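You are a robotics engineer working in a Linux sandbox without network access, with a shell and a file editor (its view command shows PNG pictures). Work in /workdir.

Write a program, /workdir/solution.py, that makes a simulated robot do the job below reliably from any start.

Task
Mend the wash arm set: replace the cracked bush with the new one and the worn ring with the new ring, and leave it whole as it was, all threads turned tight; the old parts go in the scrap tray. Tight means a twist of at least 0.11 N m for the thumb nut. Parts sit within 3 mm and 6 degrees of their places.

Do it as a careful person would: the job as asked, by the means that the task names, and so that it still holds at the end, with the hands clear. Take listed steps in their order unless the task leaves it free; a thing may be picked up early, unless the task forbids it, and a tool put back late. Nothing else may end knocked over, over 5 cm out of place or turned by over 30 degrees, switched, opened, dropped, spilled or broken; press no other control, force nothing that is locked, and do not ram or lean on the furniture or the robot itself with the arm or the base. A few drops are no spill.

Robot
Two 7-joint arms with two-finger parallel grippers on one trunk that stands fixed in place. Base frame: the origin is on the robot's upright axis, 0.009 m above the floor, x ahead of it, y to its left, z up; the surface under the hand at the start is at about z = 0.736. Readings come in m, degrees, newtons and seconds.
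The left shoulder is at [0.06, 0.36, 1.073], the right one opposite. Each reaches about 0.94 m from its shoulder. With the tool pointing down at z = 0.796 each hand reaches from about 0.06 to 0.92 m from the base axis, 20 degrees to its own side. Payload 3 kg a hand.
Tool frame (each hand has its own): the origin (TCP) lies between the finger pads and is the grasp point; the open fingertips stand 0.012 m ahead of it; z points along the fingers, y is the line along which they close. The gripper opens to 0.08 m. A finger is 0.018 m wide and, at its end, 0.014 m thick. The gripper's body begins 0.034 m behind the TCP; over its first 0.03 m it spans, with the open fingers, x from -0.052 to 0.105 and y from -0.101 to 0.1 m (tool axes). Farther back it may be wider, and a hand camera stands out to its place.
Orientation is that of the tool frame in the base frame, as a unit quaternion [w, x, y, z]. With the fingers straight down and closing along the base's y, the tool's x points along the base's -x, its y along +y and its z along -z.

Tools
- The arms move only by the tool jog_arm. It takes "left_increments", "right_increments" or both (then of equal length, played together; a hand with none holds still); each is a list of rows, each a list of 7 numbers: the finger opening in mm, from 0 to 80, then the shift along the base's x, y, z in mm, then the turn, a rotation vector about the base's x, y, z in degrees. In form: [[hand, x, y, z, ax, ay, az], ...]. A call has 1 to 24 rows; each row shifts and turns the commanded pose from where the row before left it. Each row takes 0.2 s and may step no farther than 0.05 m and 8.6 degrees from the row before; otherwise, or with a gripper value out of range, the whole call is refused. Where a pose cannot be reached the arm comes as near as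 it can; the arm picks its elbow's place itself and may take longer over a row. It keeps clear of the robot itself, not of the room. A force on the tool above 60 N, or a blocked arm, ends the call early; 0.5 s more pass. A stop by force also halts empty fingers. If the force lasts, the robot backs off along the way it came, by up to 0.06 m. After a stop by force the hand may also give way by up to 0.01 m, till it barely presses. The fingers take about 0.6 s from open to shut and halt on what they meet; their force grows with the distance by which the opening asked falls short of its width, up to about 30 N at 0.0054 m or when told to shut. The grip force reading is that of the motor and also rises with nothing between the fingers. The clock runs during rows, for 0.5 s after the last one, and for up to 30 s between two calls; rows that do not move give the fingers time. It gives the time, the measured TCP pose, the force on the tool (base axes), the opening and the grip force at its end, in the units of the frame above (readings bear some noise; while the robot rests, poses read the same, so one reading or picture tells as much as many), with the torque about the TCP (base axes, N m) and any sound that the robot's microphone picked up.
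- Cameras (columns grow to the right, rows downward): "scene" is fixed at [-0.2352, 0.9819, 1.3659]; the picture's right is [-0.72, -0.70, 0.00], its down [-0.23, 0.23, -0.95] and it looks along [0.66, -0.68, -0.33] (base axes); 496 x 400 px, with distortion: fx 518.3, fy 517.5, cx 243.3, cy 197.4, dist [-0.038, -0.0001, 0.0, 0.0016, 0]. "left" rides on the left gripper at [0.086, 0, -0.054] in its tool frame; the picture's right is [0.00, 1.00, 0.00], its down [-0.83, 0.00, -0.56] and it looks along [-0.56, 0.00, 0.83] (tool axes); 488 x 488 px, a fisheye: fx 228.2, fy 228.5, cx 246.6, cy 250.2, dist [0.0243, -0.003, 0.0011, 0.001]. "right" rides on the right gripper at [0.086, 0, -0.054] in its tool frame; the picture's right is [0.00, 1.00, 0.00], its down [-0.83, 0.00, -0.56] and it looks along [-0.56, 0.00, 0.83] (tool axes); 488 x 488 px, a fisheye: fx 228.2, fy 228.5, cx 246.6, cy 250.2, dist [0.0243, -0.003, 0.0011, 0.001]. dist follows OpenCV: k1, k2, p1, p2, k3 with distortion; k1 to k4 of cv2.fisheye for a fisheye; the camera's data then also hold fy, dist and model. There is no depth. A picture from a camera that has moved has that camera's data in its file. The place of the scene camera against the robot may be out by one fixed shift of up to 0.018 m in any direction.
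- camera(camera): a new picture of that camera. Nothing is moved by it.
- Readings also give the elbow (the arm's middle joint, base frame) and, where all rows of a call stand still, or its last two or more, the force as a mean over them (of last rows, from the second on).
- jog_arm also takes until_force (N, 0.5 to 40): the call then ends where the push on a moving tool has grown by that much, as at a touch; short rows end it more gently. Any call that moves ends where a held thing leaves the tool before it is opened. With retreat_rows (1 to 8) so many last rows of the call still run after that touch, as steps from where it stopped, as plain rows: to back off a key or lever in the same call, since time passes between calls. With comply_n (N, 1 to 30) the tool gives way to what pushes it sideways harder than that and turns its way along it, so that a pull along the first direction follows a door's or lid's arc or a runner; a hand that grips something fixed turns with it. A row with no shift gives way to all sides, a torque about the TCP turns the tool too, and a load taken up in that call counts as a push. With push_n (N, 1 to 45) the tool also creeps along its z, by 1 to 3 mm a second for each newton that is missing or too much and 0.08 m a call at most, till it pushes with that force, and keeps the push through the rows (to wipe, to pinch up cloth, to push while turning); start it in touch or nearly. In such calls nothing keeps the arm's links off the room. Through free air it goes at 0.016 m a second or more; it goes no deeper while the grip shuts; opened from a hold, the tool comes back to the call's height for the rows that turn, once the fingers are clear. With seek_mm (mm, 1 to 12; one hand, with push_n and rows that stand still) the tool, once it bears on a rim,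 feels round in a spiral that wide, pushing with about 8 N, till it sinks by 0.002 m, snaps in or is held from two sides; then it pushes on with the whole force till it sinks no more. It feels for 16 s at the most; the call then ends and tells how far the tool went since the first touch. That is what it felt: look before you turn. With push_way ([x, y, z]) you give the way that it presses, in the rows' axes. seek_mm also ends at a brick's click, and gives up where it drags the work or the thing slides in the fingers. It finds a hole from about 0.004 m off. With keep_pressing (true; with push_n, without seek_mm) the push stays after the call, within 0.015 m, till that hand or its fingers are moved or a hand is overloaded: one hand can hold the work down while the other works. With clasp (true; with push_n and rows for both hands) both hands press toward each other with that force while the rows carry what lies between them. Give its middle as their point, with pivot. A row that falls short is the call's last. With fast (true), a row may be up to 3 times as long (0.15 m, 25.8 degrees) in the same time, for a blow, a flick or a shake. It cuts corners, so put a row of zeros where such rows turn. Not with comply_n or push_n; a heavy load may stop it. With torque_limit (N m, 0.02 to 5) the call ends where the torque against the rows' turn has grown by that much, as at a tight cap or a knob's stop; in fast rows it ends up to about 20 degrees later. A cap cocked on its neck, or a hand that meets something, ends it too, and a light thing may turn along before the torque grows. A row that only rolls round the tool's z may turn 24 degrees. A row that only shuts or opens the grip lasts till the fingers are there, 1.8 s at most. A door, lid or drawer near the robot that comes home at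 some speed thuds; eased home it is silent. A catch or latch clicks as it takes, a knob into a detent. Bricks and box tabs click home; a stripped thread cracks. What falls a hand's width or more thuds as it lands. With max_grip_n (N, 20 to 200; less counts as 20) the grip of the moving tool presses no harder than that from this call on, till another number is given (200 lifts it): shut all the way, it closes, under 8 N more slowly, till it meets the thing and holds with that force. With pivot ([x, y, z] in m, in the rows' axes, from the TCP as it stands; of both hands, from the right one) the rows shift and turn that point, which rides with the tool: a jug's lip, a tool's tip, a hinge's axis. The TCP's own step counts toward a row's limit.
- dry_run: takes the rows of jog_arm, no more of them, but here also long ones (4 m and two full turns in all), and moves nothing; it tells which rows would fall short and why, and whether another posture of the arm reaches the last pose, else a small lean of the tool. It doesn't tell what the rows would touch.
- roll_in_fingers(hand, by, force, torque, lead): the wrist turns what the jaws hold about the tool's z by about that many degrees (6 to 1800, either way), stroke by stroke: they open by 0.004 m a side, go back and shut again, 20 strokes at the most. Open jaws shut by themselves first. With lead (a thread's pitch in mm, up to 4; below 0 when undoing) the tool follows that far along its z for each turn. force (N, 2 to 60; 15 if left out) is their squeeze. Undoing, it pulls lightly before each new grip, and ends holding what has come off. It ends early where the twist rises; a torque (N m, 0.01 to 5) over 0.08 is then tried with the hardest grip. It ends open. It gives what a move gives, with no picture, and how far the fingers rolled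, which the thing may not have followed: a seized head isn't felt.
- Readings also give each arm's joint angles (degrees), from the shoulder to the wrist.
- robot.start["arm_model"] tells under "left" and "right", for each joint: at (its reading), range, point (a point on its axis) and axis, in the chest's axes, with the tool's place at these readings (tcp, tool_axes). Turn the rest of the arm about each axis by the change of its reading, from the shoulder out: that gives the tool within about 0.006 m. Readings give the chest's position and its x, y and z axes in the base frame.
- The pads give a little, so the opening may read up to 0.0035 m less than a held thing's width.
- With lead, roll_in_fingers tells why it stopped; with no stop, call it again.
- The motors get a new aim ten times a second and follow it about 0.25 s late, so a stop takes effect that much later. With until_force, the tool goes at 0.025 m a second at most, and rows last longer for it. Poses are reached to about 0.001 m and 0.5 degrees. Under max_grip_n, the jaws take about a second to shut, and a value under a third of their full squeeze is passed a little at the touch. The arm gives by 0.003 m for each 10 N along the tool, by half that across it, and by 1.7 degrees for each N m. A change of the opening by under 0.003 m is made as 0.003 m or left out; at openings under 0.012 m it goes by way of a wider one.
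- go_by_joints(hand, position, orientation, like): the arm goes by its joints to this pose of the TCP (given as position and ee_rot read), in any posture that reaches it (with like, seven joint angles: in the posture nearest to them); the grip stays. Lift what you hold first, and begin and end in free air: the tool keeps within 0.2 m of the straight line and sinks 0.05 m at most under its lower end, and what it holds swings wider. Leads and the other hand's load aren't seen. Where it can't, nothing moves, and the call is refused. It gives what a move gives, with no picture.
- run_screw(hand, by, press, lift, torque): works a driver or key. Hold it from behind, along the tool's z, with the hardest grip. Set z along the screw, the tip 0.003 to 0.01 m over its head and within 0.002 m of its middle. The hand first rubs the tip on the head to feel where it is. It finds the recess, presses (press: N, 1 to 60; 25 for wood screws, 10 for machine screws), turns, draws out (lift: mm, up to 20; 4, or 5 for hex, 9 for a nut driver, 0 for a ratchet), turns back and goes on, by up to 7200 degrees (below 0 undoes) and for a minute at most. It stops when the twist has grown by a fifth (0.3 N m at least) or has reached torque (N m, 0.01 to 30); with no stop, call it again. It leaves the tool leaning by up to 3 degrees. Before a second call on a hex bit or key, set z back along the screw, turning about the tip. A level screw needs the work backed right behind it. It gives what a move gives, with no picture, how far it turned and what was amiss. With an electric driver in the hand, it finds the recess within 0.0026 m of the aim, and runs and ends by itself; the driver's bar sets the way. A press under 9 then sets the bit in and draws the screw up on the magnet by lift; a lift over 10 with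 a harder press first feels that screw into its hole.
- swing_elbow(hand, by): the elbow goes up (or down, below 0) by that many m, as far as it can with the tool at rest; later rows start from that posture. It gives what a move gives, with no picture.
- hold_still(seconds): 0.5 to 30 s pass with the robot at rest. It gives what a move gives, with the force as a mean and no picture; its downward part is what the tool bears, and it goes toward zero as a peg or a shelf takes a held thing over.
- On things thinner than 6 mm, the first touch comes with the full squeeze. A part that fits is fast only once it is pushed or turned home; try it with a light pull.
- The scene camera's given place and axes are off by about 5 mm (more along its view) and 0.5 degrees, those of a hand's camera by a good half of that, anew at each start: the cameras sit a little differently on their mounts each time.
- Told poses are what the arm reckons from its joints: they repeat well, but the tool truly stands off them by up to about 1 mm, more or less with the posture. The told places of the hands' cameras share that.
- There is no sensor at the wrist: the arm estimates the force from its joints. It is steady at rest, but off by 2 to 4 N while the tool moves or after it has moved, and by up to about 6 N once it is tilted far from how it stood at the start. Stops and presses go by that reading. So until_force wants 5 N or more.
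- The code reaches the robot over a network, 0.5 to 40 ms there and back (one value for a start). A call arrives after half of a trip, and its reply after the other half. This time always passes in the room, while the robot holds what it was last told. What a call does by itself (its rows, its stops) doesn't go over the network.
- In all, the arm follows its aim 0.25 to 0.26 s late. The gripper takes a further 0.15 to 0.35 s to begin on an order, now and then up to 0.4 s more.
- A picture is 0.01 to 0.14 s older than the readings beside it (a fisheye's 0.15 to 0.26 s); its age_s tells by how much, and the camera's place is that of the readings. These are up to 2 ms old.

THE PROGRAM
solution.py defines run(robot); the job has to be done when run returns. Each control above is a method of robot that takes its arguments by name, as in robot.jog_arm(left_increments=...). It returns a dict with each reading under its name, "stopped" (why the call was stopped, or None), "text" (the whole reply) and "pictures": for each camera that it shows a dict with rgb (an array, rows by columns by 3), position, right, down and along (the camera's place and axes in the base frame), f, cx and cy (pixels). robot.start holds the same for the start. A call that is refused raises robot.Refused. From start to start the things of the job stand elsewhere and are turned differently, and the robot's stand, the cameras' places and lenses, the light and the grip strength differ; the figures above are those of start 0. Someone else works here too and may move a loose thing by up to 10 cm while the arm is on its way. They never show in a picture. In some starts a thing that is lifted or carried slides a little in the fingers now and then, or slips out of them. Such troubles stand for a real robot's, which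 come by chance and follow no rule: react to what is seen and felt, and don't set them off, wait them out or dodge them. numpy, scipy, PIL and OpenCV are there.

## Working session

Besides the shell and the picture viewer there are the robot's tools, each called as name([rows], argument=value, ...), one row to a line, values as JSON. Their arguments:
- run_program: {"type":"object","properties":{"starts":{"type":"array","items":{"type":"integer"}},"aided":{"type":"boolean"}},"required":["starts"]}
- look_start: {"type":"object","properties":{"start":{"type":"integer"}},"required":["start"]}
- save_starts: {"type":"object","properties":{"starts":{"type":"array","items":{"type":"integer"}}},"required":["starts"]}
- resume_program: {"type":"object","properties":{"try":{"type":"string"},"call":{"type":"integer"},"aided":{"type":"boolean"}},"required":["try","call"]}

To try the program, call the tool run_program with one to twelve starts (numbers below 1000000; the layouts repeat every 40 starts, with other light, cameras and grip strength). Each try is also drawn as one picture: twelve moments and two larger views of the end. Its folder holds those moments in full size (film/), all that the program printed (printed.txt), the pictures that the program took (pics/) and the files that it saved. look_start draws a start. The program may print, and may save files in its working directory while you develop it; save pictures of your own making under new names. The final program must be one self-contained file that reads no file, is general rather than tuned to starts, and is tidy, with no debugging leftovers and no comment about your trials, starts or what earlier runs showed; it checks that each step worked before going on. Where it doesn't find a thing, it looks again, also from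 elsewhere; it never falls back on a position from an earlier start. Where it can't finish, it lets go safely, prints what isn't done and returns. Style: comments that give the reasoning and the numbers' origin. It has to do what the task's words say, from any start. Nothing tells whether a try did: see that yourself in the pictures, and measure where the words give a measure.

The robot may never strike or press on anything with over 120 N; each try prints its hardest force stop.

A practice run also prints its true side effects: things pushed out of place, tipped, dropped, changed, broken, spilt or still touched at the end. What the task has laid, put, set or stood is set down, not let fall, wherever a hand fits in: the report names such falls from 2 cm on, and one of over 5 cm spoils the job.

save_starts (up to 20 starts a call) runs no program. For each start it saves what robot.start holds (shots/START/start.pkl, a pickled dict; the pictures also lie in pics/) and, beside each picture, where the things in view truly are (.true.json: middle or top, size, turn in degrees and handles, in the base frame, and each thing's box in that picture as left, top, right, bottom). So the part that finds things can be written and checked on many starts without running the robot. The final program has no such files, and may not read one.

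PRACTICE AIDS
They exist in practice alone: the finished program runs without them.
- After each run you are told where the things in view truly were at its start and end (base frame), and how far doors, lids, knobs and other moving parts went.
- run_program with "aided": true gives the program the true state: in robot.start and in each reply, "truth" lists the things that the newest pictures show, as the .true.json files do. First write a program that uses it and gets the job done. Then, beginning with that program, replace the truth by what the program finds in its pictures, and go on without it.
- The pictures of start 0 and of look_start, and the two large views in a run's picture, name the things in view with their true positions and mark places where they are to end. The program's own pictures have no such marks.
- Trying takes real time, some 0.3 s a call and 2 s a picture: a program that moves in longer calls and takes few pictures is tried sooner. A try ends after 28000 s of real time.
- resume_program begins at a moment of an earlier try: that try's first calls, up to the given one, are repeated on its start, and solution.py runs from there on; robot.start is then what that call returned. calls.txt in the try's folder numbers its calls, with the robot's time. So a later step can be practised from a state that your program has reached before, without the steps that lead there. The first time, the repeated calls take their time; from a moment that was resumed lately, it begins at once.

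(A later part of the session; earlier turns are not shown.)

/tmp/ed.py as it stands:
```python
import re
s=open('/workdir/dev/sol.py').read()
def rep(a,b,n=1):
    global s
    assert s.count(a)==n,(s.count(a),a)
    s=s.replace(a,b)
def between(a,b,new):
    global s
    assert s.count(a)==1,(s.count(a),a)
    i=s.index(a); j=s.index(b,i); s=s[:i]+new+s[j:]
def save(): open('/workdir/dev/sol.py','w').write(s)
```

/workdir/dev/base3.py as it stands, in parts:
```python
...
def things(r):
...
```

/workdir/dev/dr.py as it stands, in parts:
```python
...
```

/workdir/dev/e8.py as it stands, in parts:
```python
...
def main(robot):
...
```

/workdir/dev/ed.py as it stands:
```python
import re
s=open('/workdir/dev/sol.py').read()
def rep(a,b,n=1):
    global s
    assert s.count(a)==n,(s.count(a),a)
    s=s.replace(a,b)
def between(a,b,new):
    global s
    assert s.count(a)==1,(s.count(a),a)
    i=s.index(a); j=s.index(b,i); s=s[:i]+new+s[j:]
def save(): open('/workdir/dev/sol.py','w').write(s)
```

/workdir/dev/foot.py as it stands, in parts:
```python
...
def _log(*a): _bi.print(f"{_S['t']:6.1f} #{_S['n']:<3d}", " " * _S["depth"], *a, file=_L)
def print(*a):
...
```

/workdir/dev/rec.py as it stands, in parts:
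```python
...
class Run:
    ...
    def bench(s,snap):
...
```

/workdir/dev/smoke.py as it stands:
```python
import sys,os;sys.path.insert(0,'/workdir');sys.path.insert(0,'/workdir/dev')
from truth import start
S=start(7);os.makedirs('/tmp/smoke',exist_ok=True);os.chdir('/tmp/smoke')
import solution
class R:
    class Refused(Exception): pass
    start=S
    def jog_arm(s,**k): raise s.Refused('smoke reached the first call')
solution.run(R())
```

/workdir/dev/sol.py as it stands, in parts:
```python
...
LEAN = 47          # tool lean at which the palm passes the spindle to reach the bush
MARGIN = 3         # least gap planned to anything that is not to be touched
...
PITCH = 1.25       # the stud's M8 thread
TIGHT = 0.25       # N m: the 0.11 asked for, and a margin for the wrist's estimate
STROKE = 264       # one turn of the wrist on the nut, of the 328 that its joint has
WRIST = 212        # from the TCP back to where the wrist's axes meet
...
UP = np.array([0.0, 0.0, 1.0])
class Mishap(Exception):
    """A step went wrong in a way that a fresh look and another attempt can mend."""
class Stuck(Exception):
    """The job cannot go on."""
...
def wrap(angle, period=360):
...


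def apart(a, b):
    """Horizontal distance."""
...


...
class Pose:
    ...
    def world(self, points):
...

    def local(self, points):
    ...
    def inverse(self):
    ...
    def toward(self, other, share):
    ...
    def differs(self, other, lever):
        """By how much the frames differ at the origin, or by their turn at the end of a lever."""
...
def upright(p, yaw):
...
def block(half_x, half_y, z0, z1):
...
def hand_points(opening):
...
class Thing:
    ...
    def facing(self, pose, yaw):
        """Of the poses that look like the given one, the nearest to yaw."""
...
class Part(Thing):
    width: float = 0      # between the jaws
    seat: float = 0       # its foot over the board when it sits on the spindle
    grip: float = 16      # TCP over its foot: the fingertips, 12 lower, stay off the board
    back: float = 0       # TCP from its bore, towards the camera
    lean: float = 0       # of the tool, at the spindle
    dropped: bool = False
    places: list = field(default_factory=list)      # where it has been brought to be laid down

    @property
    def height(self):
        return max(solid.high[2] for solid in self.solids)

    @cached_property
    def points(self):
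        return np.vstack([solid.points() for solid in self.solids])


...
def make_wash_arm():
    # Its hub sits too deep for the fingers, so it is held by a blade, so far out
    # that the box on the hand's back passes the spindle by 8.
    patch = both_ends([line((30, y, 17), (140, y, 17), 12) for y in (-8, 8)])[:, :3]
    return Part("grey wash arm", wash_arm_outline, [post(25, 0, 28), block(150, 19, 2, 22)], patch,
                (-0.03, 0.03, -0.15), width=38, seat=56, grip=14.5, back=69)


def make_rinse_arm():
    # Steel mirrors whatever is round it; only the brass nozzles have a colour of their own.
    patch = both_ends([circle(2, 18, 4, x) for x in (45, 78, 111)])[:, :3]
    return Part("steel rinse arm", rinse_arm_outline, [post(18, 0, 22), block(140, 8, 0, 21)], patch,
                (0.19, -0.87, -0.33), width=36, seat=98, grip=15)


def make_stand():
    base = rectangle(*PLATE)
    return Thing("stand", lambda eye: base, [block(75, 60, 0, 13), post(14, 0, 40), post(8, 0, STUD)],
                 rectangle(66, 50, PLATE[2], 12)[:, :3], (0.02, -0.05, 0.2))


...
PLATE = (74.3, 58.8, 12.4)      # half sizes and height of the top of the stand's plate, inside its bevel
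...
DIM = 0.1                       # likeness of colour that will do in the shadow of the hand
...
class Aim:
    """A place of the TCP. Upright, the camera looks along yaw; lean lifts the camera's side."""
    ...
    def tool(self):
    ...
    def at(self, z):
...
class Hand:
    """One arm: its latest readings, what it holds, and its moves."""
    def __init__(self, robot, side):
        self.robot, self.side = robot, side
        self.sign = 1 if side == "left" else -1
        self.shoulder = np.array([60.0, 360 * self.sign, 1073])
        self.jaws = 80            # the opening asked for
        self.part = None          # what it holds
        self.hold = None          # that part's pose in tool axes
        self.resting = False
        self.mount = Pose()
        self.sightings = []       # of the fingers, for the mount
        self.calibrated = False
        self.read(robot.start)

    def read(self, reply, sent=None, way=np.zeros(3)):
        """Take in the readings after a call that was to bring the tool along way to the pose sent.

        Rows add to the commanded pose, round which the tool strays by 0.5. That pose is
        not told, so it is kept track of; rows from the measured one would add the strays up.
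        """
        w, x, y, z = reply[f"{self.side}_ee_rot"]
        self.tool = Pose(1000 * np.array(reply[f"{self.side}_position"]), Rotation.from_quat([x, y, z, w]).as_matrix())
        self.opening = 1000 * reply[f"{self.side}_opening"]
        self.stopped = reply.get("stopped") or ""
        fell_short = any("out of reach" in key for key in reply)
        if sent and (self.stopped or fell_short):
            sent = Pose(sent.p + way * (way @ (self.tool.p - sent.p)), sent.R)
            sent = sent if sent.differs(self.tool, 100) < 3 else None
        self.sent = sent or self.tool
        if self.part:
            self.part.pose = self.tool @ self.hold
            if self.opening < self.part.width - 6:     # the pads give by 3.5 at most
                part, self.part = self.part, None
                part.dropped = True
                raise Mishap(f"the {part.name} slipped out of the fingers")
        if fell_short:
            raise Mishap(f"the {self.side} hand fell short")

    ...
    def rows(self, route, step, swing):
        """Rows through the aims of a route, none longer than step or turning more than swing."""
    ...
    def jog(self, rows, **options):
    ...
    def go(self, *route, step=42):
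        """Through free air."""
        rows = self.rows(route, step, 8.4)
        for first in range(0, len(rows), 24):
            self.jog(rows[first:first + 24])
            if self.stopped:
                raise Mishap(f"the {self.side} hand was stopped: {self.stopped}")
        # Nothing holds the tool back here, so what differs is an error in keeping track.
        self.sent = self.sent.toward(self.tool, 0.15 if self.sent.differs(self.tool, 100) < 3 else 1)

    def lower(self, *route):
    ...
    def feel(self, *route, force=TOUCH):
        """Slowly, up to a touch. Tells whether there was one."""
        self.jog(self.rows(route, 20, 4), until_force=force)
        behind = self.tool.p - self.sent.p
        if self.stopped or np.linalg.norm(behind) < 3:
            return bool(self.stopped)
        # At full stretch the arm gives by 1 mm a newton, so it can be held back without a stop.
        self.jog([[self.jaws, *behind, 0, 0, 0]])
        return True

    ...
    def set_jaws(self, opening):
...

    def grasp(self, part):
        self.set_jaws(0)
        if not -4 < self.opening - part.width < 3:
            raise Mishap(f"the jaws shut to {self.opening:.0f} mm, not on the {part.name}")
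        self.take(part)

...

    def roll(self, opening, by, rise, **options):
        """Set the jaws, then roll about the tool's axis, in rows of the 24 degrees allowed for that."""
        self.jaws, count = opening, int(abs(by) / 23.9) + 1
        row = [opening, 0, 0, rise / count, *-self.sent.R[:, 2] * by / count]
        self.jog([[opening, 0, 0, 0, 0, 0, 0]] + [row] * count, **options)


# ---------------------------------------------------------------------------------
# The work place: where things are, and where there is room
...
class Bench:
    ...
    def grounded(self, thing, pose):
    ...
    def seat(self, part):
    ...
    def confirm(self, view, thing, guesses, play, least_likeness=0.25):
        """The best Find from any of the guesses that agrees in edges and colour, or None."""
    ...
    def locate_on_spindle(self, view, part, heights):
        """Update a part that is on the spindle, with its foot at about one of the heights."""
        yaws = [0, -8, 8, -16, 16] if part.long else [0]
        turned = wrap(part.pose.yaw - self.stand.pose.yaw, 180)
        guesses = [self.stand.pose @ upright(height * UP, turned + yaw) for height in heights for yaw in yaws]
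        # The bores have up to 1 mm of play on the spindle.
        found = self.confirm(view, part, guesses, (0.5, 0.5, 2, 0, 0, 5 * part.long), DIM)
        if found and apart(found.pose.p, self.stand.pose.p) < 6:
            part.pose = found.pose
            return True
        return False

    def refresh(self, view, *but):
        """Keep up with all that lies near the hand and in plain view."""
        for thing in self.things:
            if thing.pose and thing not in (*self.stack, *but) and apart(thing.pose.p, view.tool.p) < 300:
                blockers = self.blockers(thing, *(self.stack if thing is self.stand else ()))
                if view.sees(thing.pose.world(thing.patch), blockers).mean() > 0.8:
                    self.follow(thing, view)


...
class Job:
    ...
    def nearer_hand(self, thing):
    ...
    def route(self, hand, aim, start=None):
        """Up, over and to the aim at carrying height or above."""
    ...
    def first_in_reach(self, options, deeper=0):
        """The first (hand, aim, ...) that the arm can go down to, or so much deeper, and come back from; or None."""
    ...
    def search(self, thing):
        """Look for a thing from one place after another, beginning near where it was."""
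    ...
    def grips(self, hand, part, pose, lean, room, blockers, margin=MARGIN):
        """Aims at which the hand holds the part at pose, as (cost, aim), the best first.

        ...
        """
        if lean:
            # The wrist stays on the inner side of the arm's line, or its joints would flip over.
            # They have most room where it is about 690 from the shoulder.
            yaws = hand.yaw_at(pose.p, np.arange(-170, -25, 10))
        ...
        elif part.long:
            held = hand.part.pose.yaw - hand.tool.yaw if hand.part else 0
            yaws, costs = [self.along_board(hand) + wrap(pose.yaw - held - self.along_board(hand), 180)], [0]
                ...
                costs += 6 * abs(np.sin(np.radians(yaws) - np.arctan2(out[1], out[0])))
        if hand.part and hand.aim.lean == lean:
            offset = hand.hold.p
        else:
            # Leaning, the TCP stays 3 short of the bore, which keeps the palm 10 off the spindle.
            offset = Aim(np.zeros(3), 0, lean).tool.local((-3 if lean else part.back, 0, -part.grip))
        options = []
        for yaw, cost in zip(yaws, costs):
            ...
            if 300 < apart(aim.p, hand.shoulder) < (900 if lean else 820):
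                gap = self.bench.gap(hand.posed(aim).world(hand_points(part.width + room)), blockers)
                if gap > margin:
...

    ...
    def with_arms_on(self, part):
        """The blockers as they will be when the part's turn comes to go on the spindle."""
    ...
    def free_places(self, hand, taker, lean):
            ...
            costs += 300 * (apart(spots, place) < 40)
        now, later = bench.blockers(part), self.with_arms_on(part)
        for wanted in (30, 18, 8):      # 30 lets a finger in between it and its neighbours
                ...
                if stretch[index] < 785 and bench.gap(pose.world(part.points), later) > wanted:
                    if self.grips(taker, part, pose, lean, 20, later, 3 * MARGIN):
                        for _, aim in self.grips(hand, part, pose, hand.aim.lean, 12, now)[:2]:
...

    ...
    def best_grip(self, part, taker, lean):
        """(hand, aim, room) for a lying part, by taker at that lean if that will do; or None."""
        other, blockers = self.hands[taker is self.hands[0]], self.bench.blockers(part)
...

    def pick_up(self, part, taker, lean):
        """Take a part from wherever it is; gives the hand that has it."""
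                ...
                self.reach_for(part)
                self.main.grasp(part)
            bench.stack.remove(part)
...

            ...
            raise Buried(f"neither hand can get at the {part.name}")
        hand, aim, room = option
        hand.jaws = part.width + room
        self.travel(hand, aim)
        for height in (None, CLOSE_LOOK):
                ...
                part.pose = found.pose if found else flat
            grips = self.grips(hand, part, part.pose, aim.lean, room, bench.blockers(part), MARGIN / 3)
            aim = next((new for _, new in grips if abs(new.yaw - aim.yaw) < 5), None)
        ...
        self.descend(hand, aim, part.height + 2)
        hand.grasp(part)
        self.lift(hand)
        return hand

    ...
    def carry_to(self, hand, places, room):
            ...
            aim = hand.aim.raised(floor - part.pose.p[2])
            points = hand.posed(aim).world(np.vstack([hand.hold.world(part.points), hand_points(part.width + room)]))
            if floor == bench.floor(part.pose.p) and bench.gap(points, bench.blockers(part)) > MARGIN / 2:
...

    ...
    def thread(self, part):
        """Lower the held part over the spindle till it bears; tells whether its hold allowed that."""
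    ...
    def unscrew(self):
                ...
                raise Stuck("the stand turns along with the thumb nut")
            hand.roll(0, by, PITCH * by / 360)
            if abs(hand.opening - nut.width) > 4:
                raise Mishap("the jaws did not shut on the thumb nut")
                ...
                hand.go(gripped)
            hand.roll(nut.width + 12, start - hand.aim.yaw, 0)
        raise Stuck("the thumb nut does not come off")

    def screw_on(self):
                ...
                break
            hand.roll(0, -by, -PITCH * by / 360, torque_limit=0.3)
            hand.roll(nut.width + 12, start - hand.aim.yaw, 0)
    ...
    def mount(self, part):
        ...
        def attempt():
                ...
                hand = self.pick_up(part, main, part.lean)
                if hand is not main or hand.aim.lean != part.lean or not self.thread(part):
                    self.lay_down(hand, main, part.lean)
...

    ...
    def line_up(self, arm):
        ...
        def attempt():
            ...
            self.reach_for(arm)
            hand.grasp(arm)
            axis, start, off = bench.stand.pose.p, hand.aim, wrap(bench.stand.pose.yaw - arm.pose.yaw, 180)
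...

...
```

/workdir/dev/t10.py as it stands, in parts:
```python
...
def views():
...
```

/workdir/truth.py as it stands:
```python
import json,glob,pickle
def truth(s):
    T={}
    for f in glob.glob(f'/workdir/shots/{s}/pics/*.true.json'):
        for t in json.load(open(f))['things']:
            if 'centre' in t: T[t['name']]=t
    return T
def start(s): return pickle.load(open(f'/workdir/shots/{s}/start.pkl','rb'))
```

View /tmp/a.png

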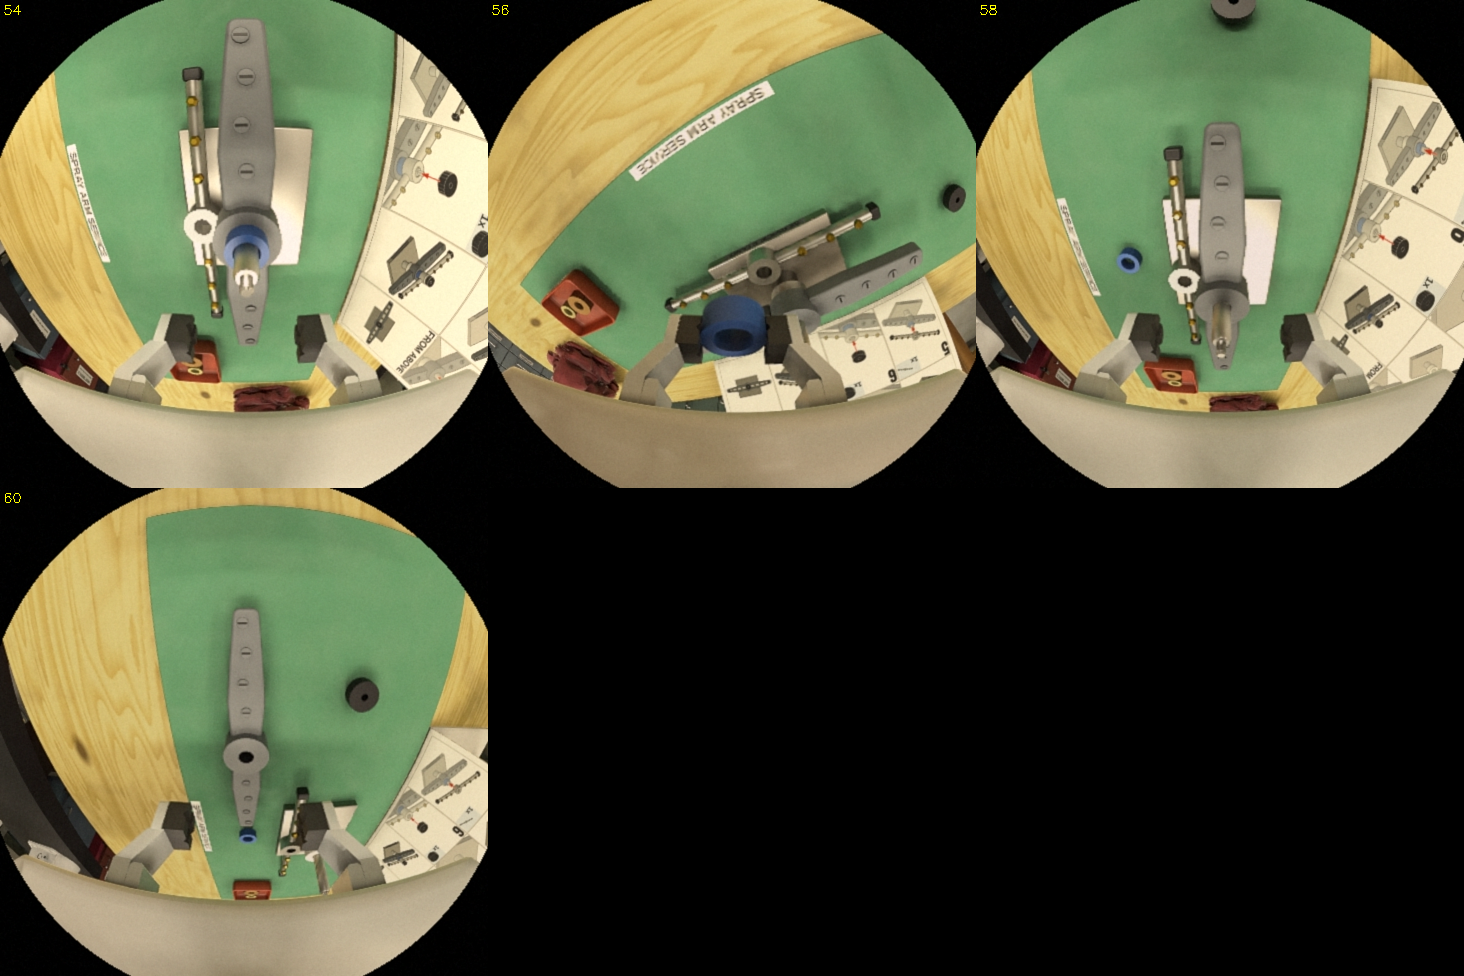

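```bash
cd /workdir/dev && python3 - <<'EOF'
exec(open('ed.py').read())
# --- keeping track of the commanded pose
rep('''        # Nothing holds the tool back here, so what differs is an error in keeping track.
        self.sent = self.sent.toward(self.tool, 0.15 if self.sent.differs(self.tool, 100) < 3 else 1)
''','''        self.catch_up()

    def catch_up(self):
        """Where nothing holds the tool back, a difference of over 1 is an error in keeping track."""
        self.sent = self.sent.toward(self.tool, 1 - 1 / max(1.2, self.sent.differs(self.tool, 100)))
''')
rep('''        self.jog(self.rows(route, 20, 4), until_force=force)
        behind = self.tool.p - self.sent.p
        if self.stopped or np.linalg.norm(behind) < 3:
''','''        rows = self.rows(route, 20, 4)
        self.jog(rows, until_force=force)
        behind, way = self.tool.p - self.sent.p, rows[-1, 1:4]
        if self.stopped or -behind @ way <= 3 * np.linalg.norm(way):
''')
rep('''        self.jog([[opening, 0, 0, 0, 0, 0, 0]] + [row] * count, **options)
''','''        self.jog([[opening, 0, 0, 0, 0, 0, 0]] + [row] * count, **options)
        if opening:
            self.catch_up()
''')
between('''            hand.roll(0, by, PITCH * by / 360)
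            if abs(hand.opening''','''            hand.roll(nut.width + 12, start - hand.aim.yaw, 0)
        raise Stuck("the thumb nut does not come off")''','''            hand.roll(0, by, PITCH * by / 360, torque_limit=RUNNING if by == STROKE else 5)
            if abs(hand.opening - nut.width) > 4:
                raise Mishap("the jaws did not shut on the thumb nut")
            # The thread is 7.5 long. Near its end, a pull far under the stand's weight tells.
            if risen > 5.4:
                gripped, before = hand.aim, hand.tool.p[2]
                hand.feel(gripped.at(before + 6), force=6)
                if hand.tool.p[2] > before + 4:
                    nut.pose = upright(hand.tool.p - nut.grip * UP, hand.tool.yaw)
                    hand.take(nut, nut.width)
                    return
                hand.go(gripped)
''')
rep('''STROKE = 264 ''','''RUNNING = 0.3      # N m that a running thread stays under; the loose stand turns along at 0.9
STROKE = 264 ''')
rep("torque_limit=0.3)","torque_limit=RUNNING)")
# --- arms on the spindle at any yaw
between('''        yaws = [0, -8, 8, -16, 16] if part.long else [0]
''','''    def refresh''','''        turned = wrap(part.pose.yaw - self.stand.pose.yaw, 180)
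        for yaws in ([0, -8, 8], range(15, 166, 6)) if part.long else ([0],):
            guesses = [self.stand.pose @ upright(height * UP, wrap(turned + yaw, 180)) for height in heights for yaw in yaws]
            # The bores have up to 1 mm of play on the spindle.
            found = self.confirm(view, part, guesses, (0.5, 0.5, 2, 0, 0, 5 * part.long), DIM)
            if found and apart(found.pose.p, self.stand.pose.p) < 6:
                part.pose = found.pose
                return True
        return False

''')
# --- spare grips
rep('''    lean: float = 0       # of the tool, at the spindle
''','''    lean: float = 0       # of the tool, at the spindle
    spare: tuple = ()     # further (back, width) by which to pull it out from beside the spindle
''')
rep("width=38, seat=56, grip=14.5, back=69)","width=38, seat=56, grip=14.5, back=69, spare=((100, 31),))")
rep("width=36, seat=98, grip=15)","width=36, seat=98, grip=15, spare=((30, 13), (61, 13), (95, 13)))")
rep('''        self.hold = None          # that part's pose in tool axes
''','''        self.hold = None          # that part's pose in tool axes
        self.span = None          # and its width where it is held
''')
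rep("if self.opening < self.part.width - 6: ","if self.opening < self.span - 6: ")
between('''    def grasp(self, part):''','''    def roll(self''','''    def grasp(self, part, span):
        self.set_jaws(0)
        if not -4 < self.opening - span < 3:
            raise Mishap(f"the jaws shut to {self.opening:.0f} mm, not on the {part.name}")
        self.take(part, span)

    def take(self, part, span):
        """Note that the part is held. The jaws centre what they grip by its middle."""
        self.part, self.span = part, span
        self.hold = self.tool.inverse() @ part.facing(part.pose, self.tool.yaw)
        if not part.back:
            self.hold.p[1] = 0

    def release(self, room):
        self.part.dropped, self.part = False, None
        self.set_jaws(self.span + room)

''')
rep('''        if lean:
            # The wrist stays on''','''        holding = hand.part is part and hand.aim.lean == lean
        if lean:
            # The wrist stays on''')
rep("held = hand.part.pose.yaw - hand.tool.yaw if hand.part else 0","held = part.pose.yaw - hand.tool.yaw if holding else 0")
rep('''        if hand.part and hand.aim.lean == lean:
            offset = hand.hold.p
        else:
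            # Leaning, the TCP stays 3 short of the bore, which keeps the palm 10 off the spindle.
            offset = Aim(np.zeros(3), 0, lean).tool.local((-3 if lean else part.back, 0, -part.grip))
''','''        if holding:
            offset, span = hand.hold.p, hand.span
        else:
            # Leaning, the TCP stays 3 short of the bore, which keeps the palm 10 off the spindle.
            offset, span = Aim(np.zeros(3), 0, lean).tool.local((-3 if lean else part.back, 0, -part.grip)), part.width
''')
rep("world(hand_points(part.width + room)), blockers)","world(hand_points(span + room)), blockers)")
rep("hand_points(part.width + room)]))","hand_points(hand.span + room)]))")
rep("now, later = bench.blockers(part), self.with_arms_on(part)","now, later, laid = bench.blockers(part), self.with_arms_on(part), replace(part)")
rep("if self.grips(taker, part, pose, lean, 20, later, 3 * MARGIN):","if self.grips(taker, laid, pose, lean, 20, later, 3 * MARGIN):")
between('''        """(hand, aim, room) for a lying part''','''    def pick_up''','''        """(hand, aim, room, handle) for a lying part, by taker at that lean if that will do; or None."""
        other, blockers = self.hands[taker is self.hands[0]], self.bench.blockers(part)
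        ways = [(taker, lean if part.pose.tilt < 8 else 0), (taker, 0), (other, 0), (taker, LEAN), (other, LEAN)]
        handles = [part] + [replace(part, back=back, width=width) for back, width in part.spare]
        return self.first_in_reach(
            (hand, aim, room, handle) for handle in handles
            for hand, lean in dict.fromkeys(ways) if not (lean and part.long) for room in (20, 10)
            for _, aim in self.grips(hand, handle, part.pose, lean, room, blockers)[:5])

''')
rep("self.main.grasp(part)","self.main.grasp(part, part.width)")
rep('''        hand, aim, room = option
        hand.jaws = part.width + room
''','''        hand, aim, room, handle = option
        hand.jaws = handle.width + room
''')
rep("grips = self.grips(hand, part, part.pose, aim.lean, room,","grips = self.grips(hand, handle, part.pose, aim.lean, room,")
rep("        hand.grasp(part)\n","        hand.grasp(part, handle.width)\n")
rep("hand.grasp(arm)","hand.grasp(arm, arm.width)")
rep("if hand is not main or hand.aim.lean != part.lean or not self.thread(part):","if (hand, hand.aim.lean, hand.span) != (main, part.lean, part.width) or not self.thread(part):")
save()
EOF
grep -n "pull\|'until_force': 6}" ../runs/01[68]*/log.txt | sed 's/  */ /g' | awk '{print}' | head -0
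python3 - <<'EOF'
import glob,re
for d in sorted(glob.glob('/workdir/runs/01[568]*')):
    L=[l for l in open(d+'/log.txt') if 'jog_' in l];o=[]
    for a,b in zip(L,L[1:]):
        if "'until_force': 6}" in b:
            z=[float(re.search(r'-> \[(.*?)\]',x)[1].split()[2]) for x in (a,b)]
            o.append(f"{z[1]-z[0]:.1f}{'s' if 'stopped' in b else ''}/{re.search(r'F .(.*?). M',b)[1].split()[2]}")
    M=[abs(float(re.search(r'M \[(.*?)\]',l)[1].split(',')[2])) for l in L if re.search(r' 264\. *\] ->',l) and ' o 3' in l]
    print(d[-11:],o,max(M,default=0),end=' | ')
EOF
```

```text
/015_start0 ['0.0s/-0.7', '5.9/-2.5'] 0 | /015_start1 ['0.0s/-2.4', '4.5/-3.'] 0 | 015_start10 ['3.5/-1.1'] 0 | 015_start12 ['0.0s/-0.9', '0.0s/-2.4', '4.9/-1.2'] 0 | 015_start28 ['0.0s/-1.8', '0.1/-5.9'] 0 | 015_start34 ['4.4/-0.7'] 0 | /015_start4 ['0.0s/-2.6', '5.5/-0.5'] 0 | /015_start5 ['0.0s/0.1', '5.3/-0.7'] 0 | /015_start6 ['0.0s/-0.5', '5.2/-1.8'] 0 | /015_start9 ['0.0s/-1.8', '4.1/-1.7'] 0 | 016_start17 ['0.0s/1.1', '6.9/0.4'] 0 | 016_start19 ['0.0s/-0.6', '6.5/0.'] 0 | /016_start2 ['0.0s/0.6', '6.1/-0.5'] 0 | 016_start20 ['0.0s/-0.3', '6.3/-0.9'] 0 | 016_start22 ['0.0s/-1.4', '5.7/-2.'] 0 | 016_start27 ['0.0s/-1.3', '5.6/-0.8'] 0 | 016_start28 ['0.0s/0.7', '0.0s/0.2', '6.5/-0.6'] 0 | /016_start3 ['0.0s/1.5', '5.8/1.4'] 0 | 016_start30 ['0.0s/1.', '5.8/-0.6'] 0 | 016_start35 ['0.0s/1.1', '6.2/-1.5'] 0 | /016_start6 ['0.0s/-1.1', '5.4/-1.1'] 0 | /016_start8 ['-0.1s/1.7', '5.3/-0.9'] 0 | 018_start11 ['0.0s/-1.2', '5.9/-0.4'] 0 | 018_start13 ['6.6/-0.1', '9.9/0.'] 0 | 018_start14 ['0.0s/0.', '0.0s/0.5', '5.9/-0.7'] 0 | 018_start15 ['0.0s/-0.1', '6.5/-1.2'] 0 | 018_start16 ['0.0s/-0.6', '5.1/-1.9'] 0 | 018_start18 ['0.0s/-0.9', '6.0/-1.4'] 0 | 018_start20 ['0.0s/-1.', '7.0/-1.']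 0 | 018_start21 ['0.0s/1.', '6.2/1.4'] 0 | 018_start23 ['0.0s/-1.5', '6.2/-1.3'] 0 | 018_start24 ['0.0s/-1.8', '6.0/-3.2'] 0 | /018_start3 ['0.0s/0.6', '6.2/1.'] 0 | /018_start7 ['0.0s/1.1', '5.9/-1.1'] 0 | 
```

```bash
cd /workdir/dev && python3 - <<'EOF'
exec(open('ed.py').read())
rep("if hand.tool.p[2] > before + 4:","if hand.tool.p[2] > before + 2.5:")
save()
EOF
grep -h "torque_limit" ../runs/01[68]*/log.txt | grep -c stopped; grep -h "torque_limit" ../runs/01[68]*/log.txt | wc -l
cat > cov.py <<'EOF'
"which grips exist for a part dropped round the stand (reach not checked)"
import sys
from rec import *
from truth import start
class Fake:
    def __init__(s): s.start=start(0)
r=Run(sys.argv[1]);snap=r.views[7]['snap']
J=Job(Fake());J.first_in_reach=lambda options,deeper=0: next(iter(options),None)
rows={}
for name,stack in (('new bush',[]),('new ring',['new bush']),('new ring',['new bush','grey wash arm']),('thumb nut',['new bush']),('steel rinse arm',['new bush']),('grey wash arm',['new bush'])):
    b=J.bench=r.bench(snap);J.main=J.nearer_hand(b.stand)
    for t in b.things[2:]: t.pose=None
    b.stack=[b.N[n] for n in stack]
    for p in b.stack: p.pose=b.seat(p)
    part=b.N[name]
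    for x in range(30,-121,-10):
        o=''
        for y in range(100,-101,-10):
            part.pose=b.grounded(part,upright(b.stand.pose.p+b.board.R@(x,y,0),b.stand.pose.yaw))
            if np.hypot(*(part.pose.world(part.points)-b.stand.pose.p)[:,:2].T).min()<14: o+='#';continue
            g=J.best_grip(part,J.main,0)
            o+='!' if not g else 's' if g[3] is not part else ('l' if g[1].lean else '.' if g[0] is J.main else 'o')
        rows.setdefault(x,[]).append(o)
for x,v in rows.items(): print(f'{x:4d}','  '.join(v))
EOF
time python3 cov.py 018_start18
```

```text
9
139
  30 ..!..!!!!###!!!!!!!ll  ..!..!!!!!!!!!!!!!!ll  !!!!!!!!!!!!!!!!!!!!!  ..!..!!!!###!!!!!!!!l  ..sssssss###!!!!!ssss  #####################
  20 ..!.!!!!#####!!!!.!l.  ..!.!!!!#####!!!!.!ll  !!!!!!!!#####!!!!!!!!  ..!.!!!!#####!!!!.!!l  ##s##################  #####################
  10 ..!.!!!#######!!!!!oo  ..!.!!!!#####!!!!!!oo  !!!!!!!!#####!!!!!!!!  ..!.!!!#######!!!!!oo  #####################  #####################
   0 ..!.!!!#######!!!.!oo  ..!.!!!!#####!!!!.!oo  !!!!!!!!#####!!!!!!!!  ..!.!!!#######!!!.!oo  #####################  #####################
 -10 ..!.!!!#######!!!.!o.  ..!.!!!!#####!!!!.!o.  !!!!!!!!#####!!!!!!!!  ..!.!!!#######!!!.!o.  #####################  #####################
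 -20 ..!.!!!!#####!!!!.!o.  ..!.!!!!#####!!!!.!o.  !!!!!!!!#####!!!!!!!!  ..!.!!!!#####!!!!.!o.  ##################s##  #####################
 -30 ..!..!!!!###!!!!..!o.  ..!..!!!!!!!!!!!..!o.  !!!!!!!!!!!!!!!!!!!!!  ..!..!!!!###!!!!..!o.  ..sssssss###sssssssoo  #####################
 -40 .....!!!!!!!!!!!..o..  ..l..!!!!!!!!!!!..!..  !!!!!!!!!!!!!!!!!!!!!  ..l..!!!!!!!!!!!..l..  ..sssssssssssssssss..  .........sssooooooooo
 -50 ......o!!!!!!!!...o..  ......o!!!!!!!!...o..  !!!!!!!!!!!!!!!!!!!!!  ......o!!!!!!!!...o..  ..sssoossssssssssss..  .........sssooooooooo
 -60 .....!!!!!!!!!!!.....  ....!!!!!!!!!!!!!....  ll!!!!!!!!!!!!!!!l!ll  .....!!!!!!!!!!!.....  ..sssssssssssssssss..  .........sssooooooooo
 -70 .....l!!!!!!!!!!.....  .....!!!!!!!!!!!.....  lllll!!!!!!!!!!!lllll  .....!!!!!!!!!!!.....  ..sssssssssssssssss..  .........sssooooooooo
 -80 .....................  .....................  ........lllll........  .....................  ..sssssssssssssssss..  .........sssooooooooo
 -90 .....................  .....................  .....................  .....................  ..sssssssssssssssss..  .........sssooooooooo
-100 .....................  .....................  .....................  .....................  ..ssssssssssssssss...  .........sssooooooooo
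-110 .....................  .....................  .....................  .....................  ......sssssssss......  .............oooooooo
-120 .....................  .....................  .....................  .....................  .......sssssss.......  ..............ooooooo
real	1m16.361s
user	1m15.706s
sys	0m0.073s
```

```bash
cd /workdir; grep "torque_limit" runs/01[68]*/log.txt | grep stopped | sed 's/  */ /g' | cut -c1-230; for f in $(grep -l "held thing left" runs/*/log.txt runs/*/printed.txt); do echo == $f; grep -B6 -A16 "held thing left" $f | sed 's/  */ /g' | grep "jog_\|see \|find " | grep -v "NONE\|stand\|tray" | cut -c1-180 | head -9; done
```

```text
runs/016_start2/log.txt: 412.2 #258 jog_ l 13 [ 0. 0. -0.9 -0.1 -0.1 -264. ] {'torque_limit': 0.3} -> [736.9 143.5 896.6] o 35.1 F [ 0. 0.6 -0.5] M [-0.21, 0.02, 0.09] stopped in row 13 (left hand): the torque grew by the amount a
runs/016_start22/log.txt: 393.2 #257 jog_ r 13 [ 0. 0. -0.9 -0. -0. -264. ] {'torque_limit': 0.3} -> [715. -61.5 893.1] o 34.7 F [-0.2 -0.7 -0.2] M [0.06, 0.0, 0.07] stopped in row 8 (right hand): the torque grew by the amount ask
runs/016_start8/log.txt: 445.3 #260 jog_ l 13 [ 0. 0. -0.9 4.6 -1.1 -264. ] {'torque_limit': 0.3} -> [836.7 170.1 882.7] o 35.0 F [ 0.8 -1.8 1.1] M [-0.02, 0.01, 0.02] stopped in row 11 (left hand): the torque grew by the amount a
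runs/016_start8/log.txt: 460.0 #267 jog_ l 8 [ 0. 0. -0.5 2.4 -0.4 -155.2] {'torque_limit': 0.3} -> [837.5 171.4 882.7] o 35.0 F [-1.8 -0.9 0.5] M [0.1, -0.12, 0.24] stopped in row 4 (left hand): the torque grew by the amount aske
runs/018_start21/log.txt: 391.6 #249 jog_ l 13 [ 0. 0. -0.9 -0.1 -0.1 -264. ] {'torque_limit': 0.3} -> [732.8 45. 886.6] o 34.4 F [-0.6 2.4 1.6] M [-0.42, -0.2, 0.18] stopped in row 13 (left hand): the torque grew by the amount as
runs/018_start23/log.txt: 370.8 #232 jog_ r 13 [ 0. 0. -0.9 0. -0. -264. ] {'torque_limit': 0.3} -> [697.5 -57.1 896.1] o 35.0 F [-0.7 -0.8 -0.3] M [0.08, -0.31, 0.23] stopped in row 13 (right hand): the torque grew by the amount 
runs/018_start3/log.txt: 363.2 #235 jog_ r 13 [ 0. 0. -0.9 -0.1 0.1 -264. ] {'torque_limit': 0.3} -> [720.8 -21.7 894.9] o 35.3 F [-0.5 0.1 1.7] M [0.27, -0.1, -0.01] stopped in row 5 (right hand): the torque grew by the amount as
runs/018_start3/log.txt: 367.4 #238 jog_ r 13 [ 0. 0. -0.9 0.5 -0.1 -264. ] {'torque_limit': 0.3} -> [720.9 -21.3 894.9] o 35.1 F [-1.5 0.8 1. ] M [0.16, -0.23, -0.01] stopped in row 5 (right hand): the torque grew by the amount a
runs/018_start3/log.txt: 389.8 #247 jog_ r 13 [ 0. 0. -0.9 0.9 -0.7 -264. ] {'torque_limit': 0.3} -> [721.2 -21.4 892.1] o 34.9 F [0.8 2.9 2. ] M [-0.21, 0.22, -0.01] stopped in row 8 (right hand): the torque grew by the amount as
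== runs/010_start12/log.txt
== runs/010_start9/log.txt
== runs/015_start12/log.txt
 159.0 #86 see new bush v21 g1 s 0.90 vis 1.00 [607.9 114.4 744.2] err [ 0.7 0.4 -0.8] tilt 0.8/0 0.01s
 161.3 #87 jog_ l 5 [ 0. 0. -141.1 -0. 0. -0. ] -> [538.7 0.4 823. ] o 0.0 F [-1.2 -1.1 -2.5] M [0.12, -0.07, 0.15] stopped in row 4 (left hand): the held thing left the tool; the 
 162.6 #88 jog_ l 1 [0. 0. 0. 0. 0. 0.] -> [538.9 0.7 822.7] o 47.7 F [-0.9 -0.9 -3.4] M [0.14, -0.04, 0.13] J [ 18 32 19 116 -17 35 -32] 
 163.7 #89 jog_ l 3 [ 0. 0. 86.7 0. -0. 0. ] -> [538.8 0.3 909.2] o 47.7 F [ 0.3 -0.6 -2.5] M [0.03, 0.04, 0.03] J [ 15 22 22 116 -12 44 -35] 
 163.7 #90 see steel rinse arm v22 g1 s 0.57 vis 0.99 [539.9 -0.7 737.9] err [-0.1 0.3 -1.1] yaw 0.1 tilt 0.0/0 0.01s
 163.7 #90 see steel rinse arm v22 g7 s 0.57 vis 0.99 [539.9 -0.7 737.9] err [-0.1 0.3 -1.1] yaw 0.1 tilt 0.0/0 0.10s
 166.6 #93 jog_ l 1 [ 1.2 -1.2 0.1 -0. -0. 1.4] -> [539.7 -0.8 909.6] o 55.6 F [ 0.1 -1.9 -1.3] M [0.25, -0.02, 0.17] J [ 16 22 22 116 -12 44 -34] 
 166.6 #94 see new bush v23 g1 s 0.88 vis 1.00 [607.7 114.6 744.1] err [ 0.6 0.5 -0.9] tilt 0.8/0 0.01s
 166.6 #94 see steel rinse arm v23 g1 s 0.56 vis 0.99 [539.9 -0.5 737.4] err [-0.1 0.5 -1.6] yaw 0.1 tilt 0.0/0 0.01s
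== runs/015_start4/log.txt
 518.2 #364 see grey wash arm v83 g5 s 0.63 vis 0.83 [779. 195.7 813.5] err [-0. -0.3 0.5] yaw -0.1 tilt 0.0/0 0.07s
 520.2 #365 jog_ l 4 [ -0.4 0.1 -85.5 0. -0. 0.3] -> [765.8 263.5 838.5] o 57.9 F [ 0.3 0.2 -1.5] M [0.33, 0.18, -0.24] J [ 2 46 8 86 -7 49 -68] 
 521.1 #366 jog_ l 1 [ 0. 0. -10. 0. -0. 0.] {'until_force': 7} -> [766.4 263.4 828.4] o 57.9 F [ 0.2 1.5 -0.4] M [0.11, 0.28, 0.01] J [ 2 47 8 86 -7 48 -68] 
 523.0 #367 jog_ l 1 [0. 0. 0. 0. 0. 0.] -> [766.3 263.9 828.4] o 37.5 F [-0.2 1.7 -1.1] M [0.18, 0.1, -0.3] J [ 2 46 7 86 -7 48 -67] 
 525.0 #368 jog_ l 4 [ 0. 0. 68. -0. 0. -0.] {'until_force': 12} -> [765.7 263.9 869.5] o 0.0 F [ 1. 2.3 -0.5] M [0.01, 0.18, -0.34] stopped in row 3 (left hand): the held thing le
 526.3 #369 jog_ l 1 [0. 0. 0. 0. 0. 0.] -> [765.8 263.9 869.5] o 49.5 F [ 0.2 2.4 -1.7] M [0.05, 0.12, -0.35] J [ 2 42 8 87 -7 51 -67] 
 527.2 #370 jog_ l 2 [ 0. 0. 54.2 -0. 0. -0. ] -> [765.1 263.8 922.9] o 49.5 F [1.6 0.1 0.5] M [0.2, 0.33, -0.26] J [ 1 38 8 86 -6 57 -68] 
 528.6 #372 jog_ l 2 [ 13.1 -67.6 0.1 -0. -0. 3.1] -> [778.7 196.6 923.8] o 49.5 F [ 0.5 2.4 -1.3] M [0.06, 0.03, -0.23] J [ 7 43 9 77 -7 60 -60] 
 528.6 #373 see grey wash arm v85 g70 s 0.58 vis 0.86 [778.6 196.2 812.4] err [ 0.6 -0.8 -0.6] yaw -0.3 tilt 0.0/0 0.90s
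== runs/016_start19/log.txt
 129.9 #56 jog_ l 3 [ 0. 0. -43. -0. -0. -0.4] -> [701. 107. 871.8] o 55.9 F [0.8 1.1 1.6] M [-0.01, 0.24, -0.04] J [ 6 39 18 93 -15 50 -54] 
 130.9 #57 jog_ l 1 [ 0.1 0. -10. 0. 0. 0. ] {'until_force': 7} -> [701.1 107.3 861.3] o 55.9 F [1.3 0.4 0.9] M [0.0, 0.22, 0.07] J [ 7 40 18 93 -15 48 -54] 
 133.0 #58 jog_ l 1 [0. 0. 0. 0. 0. 0.] -> [701.2 107.7 861.3] o 35.9 F [1.1 1.1 1.2] M [0.01, 0.17, 0.04] J [ 7 40 17 93 -15 49 -53] 
 134.6 #59 jog_ l 2 [ 0. 0. 26. -0. -0. 0.] {'until_force': 12} -> [701. 107.1 887.4] o 35.9 F [ 1.5 1.7 -0.9] M [-0.01, 0.18, -0.18] J [ 6 38 18 93 -14 51 -54] 
 135.6 #60 jog_ l 1 [ 0. 0. 27. -0. -0. 0.] -> [701.1 107.1 913.9] o 25.9 F [0.8 1.5 0.2] M [-0.08, 0.26, -0.07] stopped in row 1 (left hand): the held thing left the tool; the com
 136.7 #61 jog_ l 1 [0. 0. 0. 0. 0. 0.] -> [701. 107.1 914. ] o 48.1 F [0.7 1.8 0.6] M [-0.16, 0.17, -0.09] J [ 6 36 18 93 -14 54 -54] 
 137.5 #62 jog_ l 1 [ 0. 0. 0.6 -0. -0. 0. ] -> [701.1 107.2 914. ] o 48.1 F [0.7 1.8 0.6] M [-0.17, 0.17, -0.09] J [ 6 36 18 93 -14 54 -54] 
 138.8 #64 jog_ l 1 [ 0.1 0. 0.1 -0. 0. -0.2] -> [701.1 107.2 915.2] o 48.1 F [1.1 1. 0.5] M [-0.01, 0.29, -0.03] J [ 6 36 18 93 -14 54 -54] 
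 138.8 #65 see steel rinse arm v19 g35 s 0.55 vis 0.91 [700.9 107.2 846.4] err [-0.1 0.2 0.4] yaw -0.0 tilt 0.0/0 0.48s
== runs/018_start18/log.txt
 345.5 #220 jog_ l 2 [ -0.1 -0.3 -31.2 0. -0. -0.3] -> [636.3 38.8 779.8] o 56.4 F [-0.4 0.7 0.5] M [-0.14, -0.09, 0.09] J [ 24 44 6 100 -7 37 -46] 
 347.0 #221 jog_ l 2 [ -0. 0. -23.9 0. -0. 0. ] {'until_force': 7} -> [635.8 39.2 755.8] o 56.4 F [-0.4 0.2 1.4] M [0.09, -0.06, 0.11] J [ 24 46 6 99 -7 35 -46] 
 348.8 #222 jog_ l 1 [0. 0. 0. 0. 0. 0.] -> [635.7 39.2 755.8] o 36.0 F [-0.3 0. 1. ] M [0.09, -0.09, 0.08] J [ 24 46 6 99 -7 35 -46] 
 350.5 #223 jog_ l 6 [ 0. 0. 151.3 0. 0. -0. ] -> [635.9 38.8 907. ] o 36.0 F [ 0.6 -0.1 -3.1] M [0.02, 0.03, 0.1] J [ 23 30 7 101 -4 49 -48] 
 351.9 #225 jog_ l 4 [125.9 63.6 0.1 0. -0. 0.1] -> [761.5 102.3 907.2] o 0.0 F [-1.1 -0.3 -0.2] M [-0.06, -0.18, 0.14] stopped in row 4 (left hand): the held thing left the tool; 
 353.0 #226 jog_ l 1 [0. 0. 0. 0. 0. 0.] -> [761.4 102.1 906.9] o 48.2 F [-0.8 0. 0.2] M [0.06, -0.12, 0.08] J [ 17 46 5 74 -4 60 -58] 
 353.7 #227 jog_ l 1 [ 0. 0. 0. 0. 0. -0.] -> [761.4 102.1 906.9] o 48.2 F [-0.8 0.2 0. ] M [0.05, -0.14, 0.08] J [ 17 46 5 74 -4 60 -58] 
 354.9 #229 jog_ l 1 [ 0.5 0. 0.1 0. 0. -0.1] -> [761.4 102.1 906.9] o 48.2 F [-0.9 0. 0.2] M [0.07, -0.15, 0.08] J [ 17 46 5 74 -4 60 -58] 
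 354.9 #230 see steel rinse arm v54 g1 s 0.57 vis 0.82 [724. 82.8 754.5] err [-0. -0.2 -1.5] yaw -0.4 tilt 0.0/0 0.01s
```

```bash
cd /workdir/dev && python3 - <<'EOF'
exec(open('ed.py').read())
rep("RUNNING = 0.3      # N m that a running thread stays under;","RUNNING = 0.4      # N m that the estimate stays under on a running thread;")
rep('''    return Thing("stand", lambda eye: base, [block(75, 60, 0, 13),''','''    # The plate counts as lower than it is by the margin, so that what lies on it can be gripped.
    return Thing("stand", lambda eye: base, [block(75, 60, 0, PLATE[2] - MARGIN),''')
save()
EOF
cat > chaos.py <<'EOF'

# ================= DEV ONLY: deliberate drops =================
_go0 = Hand.go; _C = {"n": 0, "rng": None, "done": set()}
def _go(self, *route, step=42):
    lay = _S["layout"]
    if _C["rng"] is None:
        _C["rng"] = np.random.default_rng(lay + SEED)
        names = ["thumb nut", "steel rinse arm", "worn ring", "grey wash arm", "cracked bush", "new bush", "new ring", "new ring", "new bush", "thumb nut"]
        _C["which"] = set(_C["rng"].choice(names, 3, replace=False)); _log("CHAOS", _C["which"])
    rng, b = _C["rng"], _S["job"].bench
    if lay not in CALM and self.part and self.part.name in _C["which"] and apart(route[-1].p, self.tool.p) > 70:
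        rows = self.rows(route, step, 8.4)[:20]
        path = self.part.pose.p + np.cumsum(rows[:, 1:4], 0)
        d = apart(path, b.stand.pose.p); ks = np.flatnonzero((d > 15) & (d < 130))
        if len(ks) and (rng.random() < 0.5 or self.part.name[:3] in ("new", "wor", "cra") or d[-1] < d[0]):
            k = max(0, int(rng.choice(ks)) - 1); _C["which"].discard(self.part.name); _log("CHAOS drop", self.part.name, k, d.round())
            rows[k:, 0] = self.span + 8
            self.jog(rows[:k + 4]); self.jog([[0] * 7])
    return _go0(self, *route, step=step)
Hand.go = _go
EOF
cat > mkc.sh <<'EOF'
(cat /workdir/dev/sol.py /workdir/dev/foot.py; echo "SEED=$1; CALM=[$2]"; cat /workdir/dev/chaos.py) > /workdir/solution.py && python3 -m py_compile /workdir/solution.py && rm -rf /workdir/__pycache__ && echo built
EOF
sh mkc.sh 0 24,13 && python3 smoke.py | cut -c1-100
```

```text
built
[0] Stopped: smoke reached the first call. Not done: find the set, the new parts and the tray; take 
[0] While taking the left hand away: smoke reached the first call.
[0] While taking the right hand away: smoke reached the first call.
```

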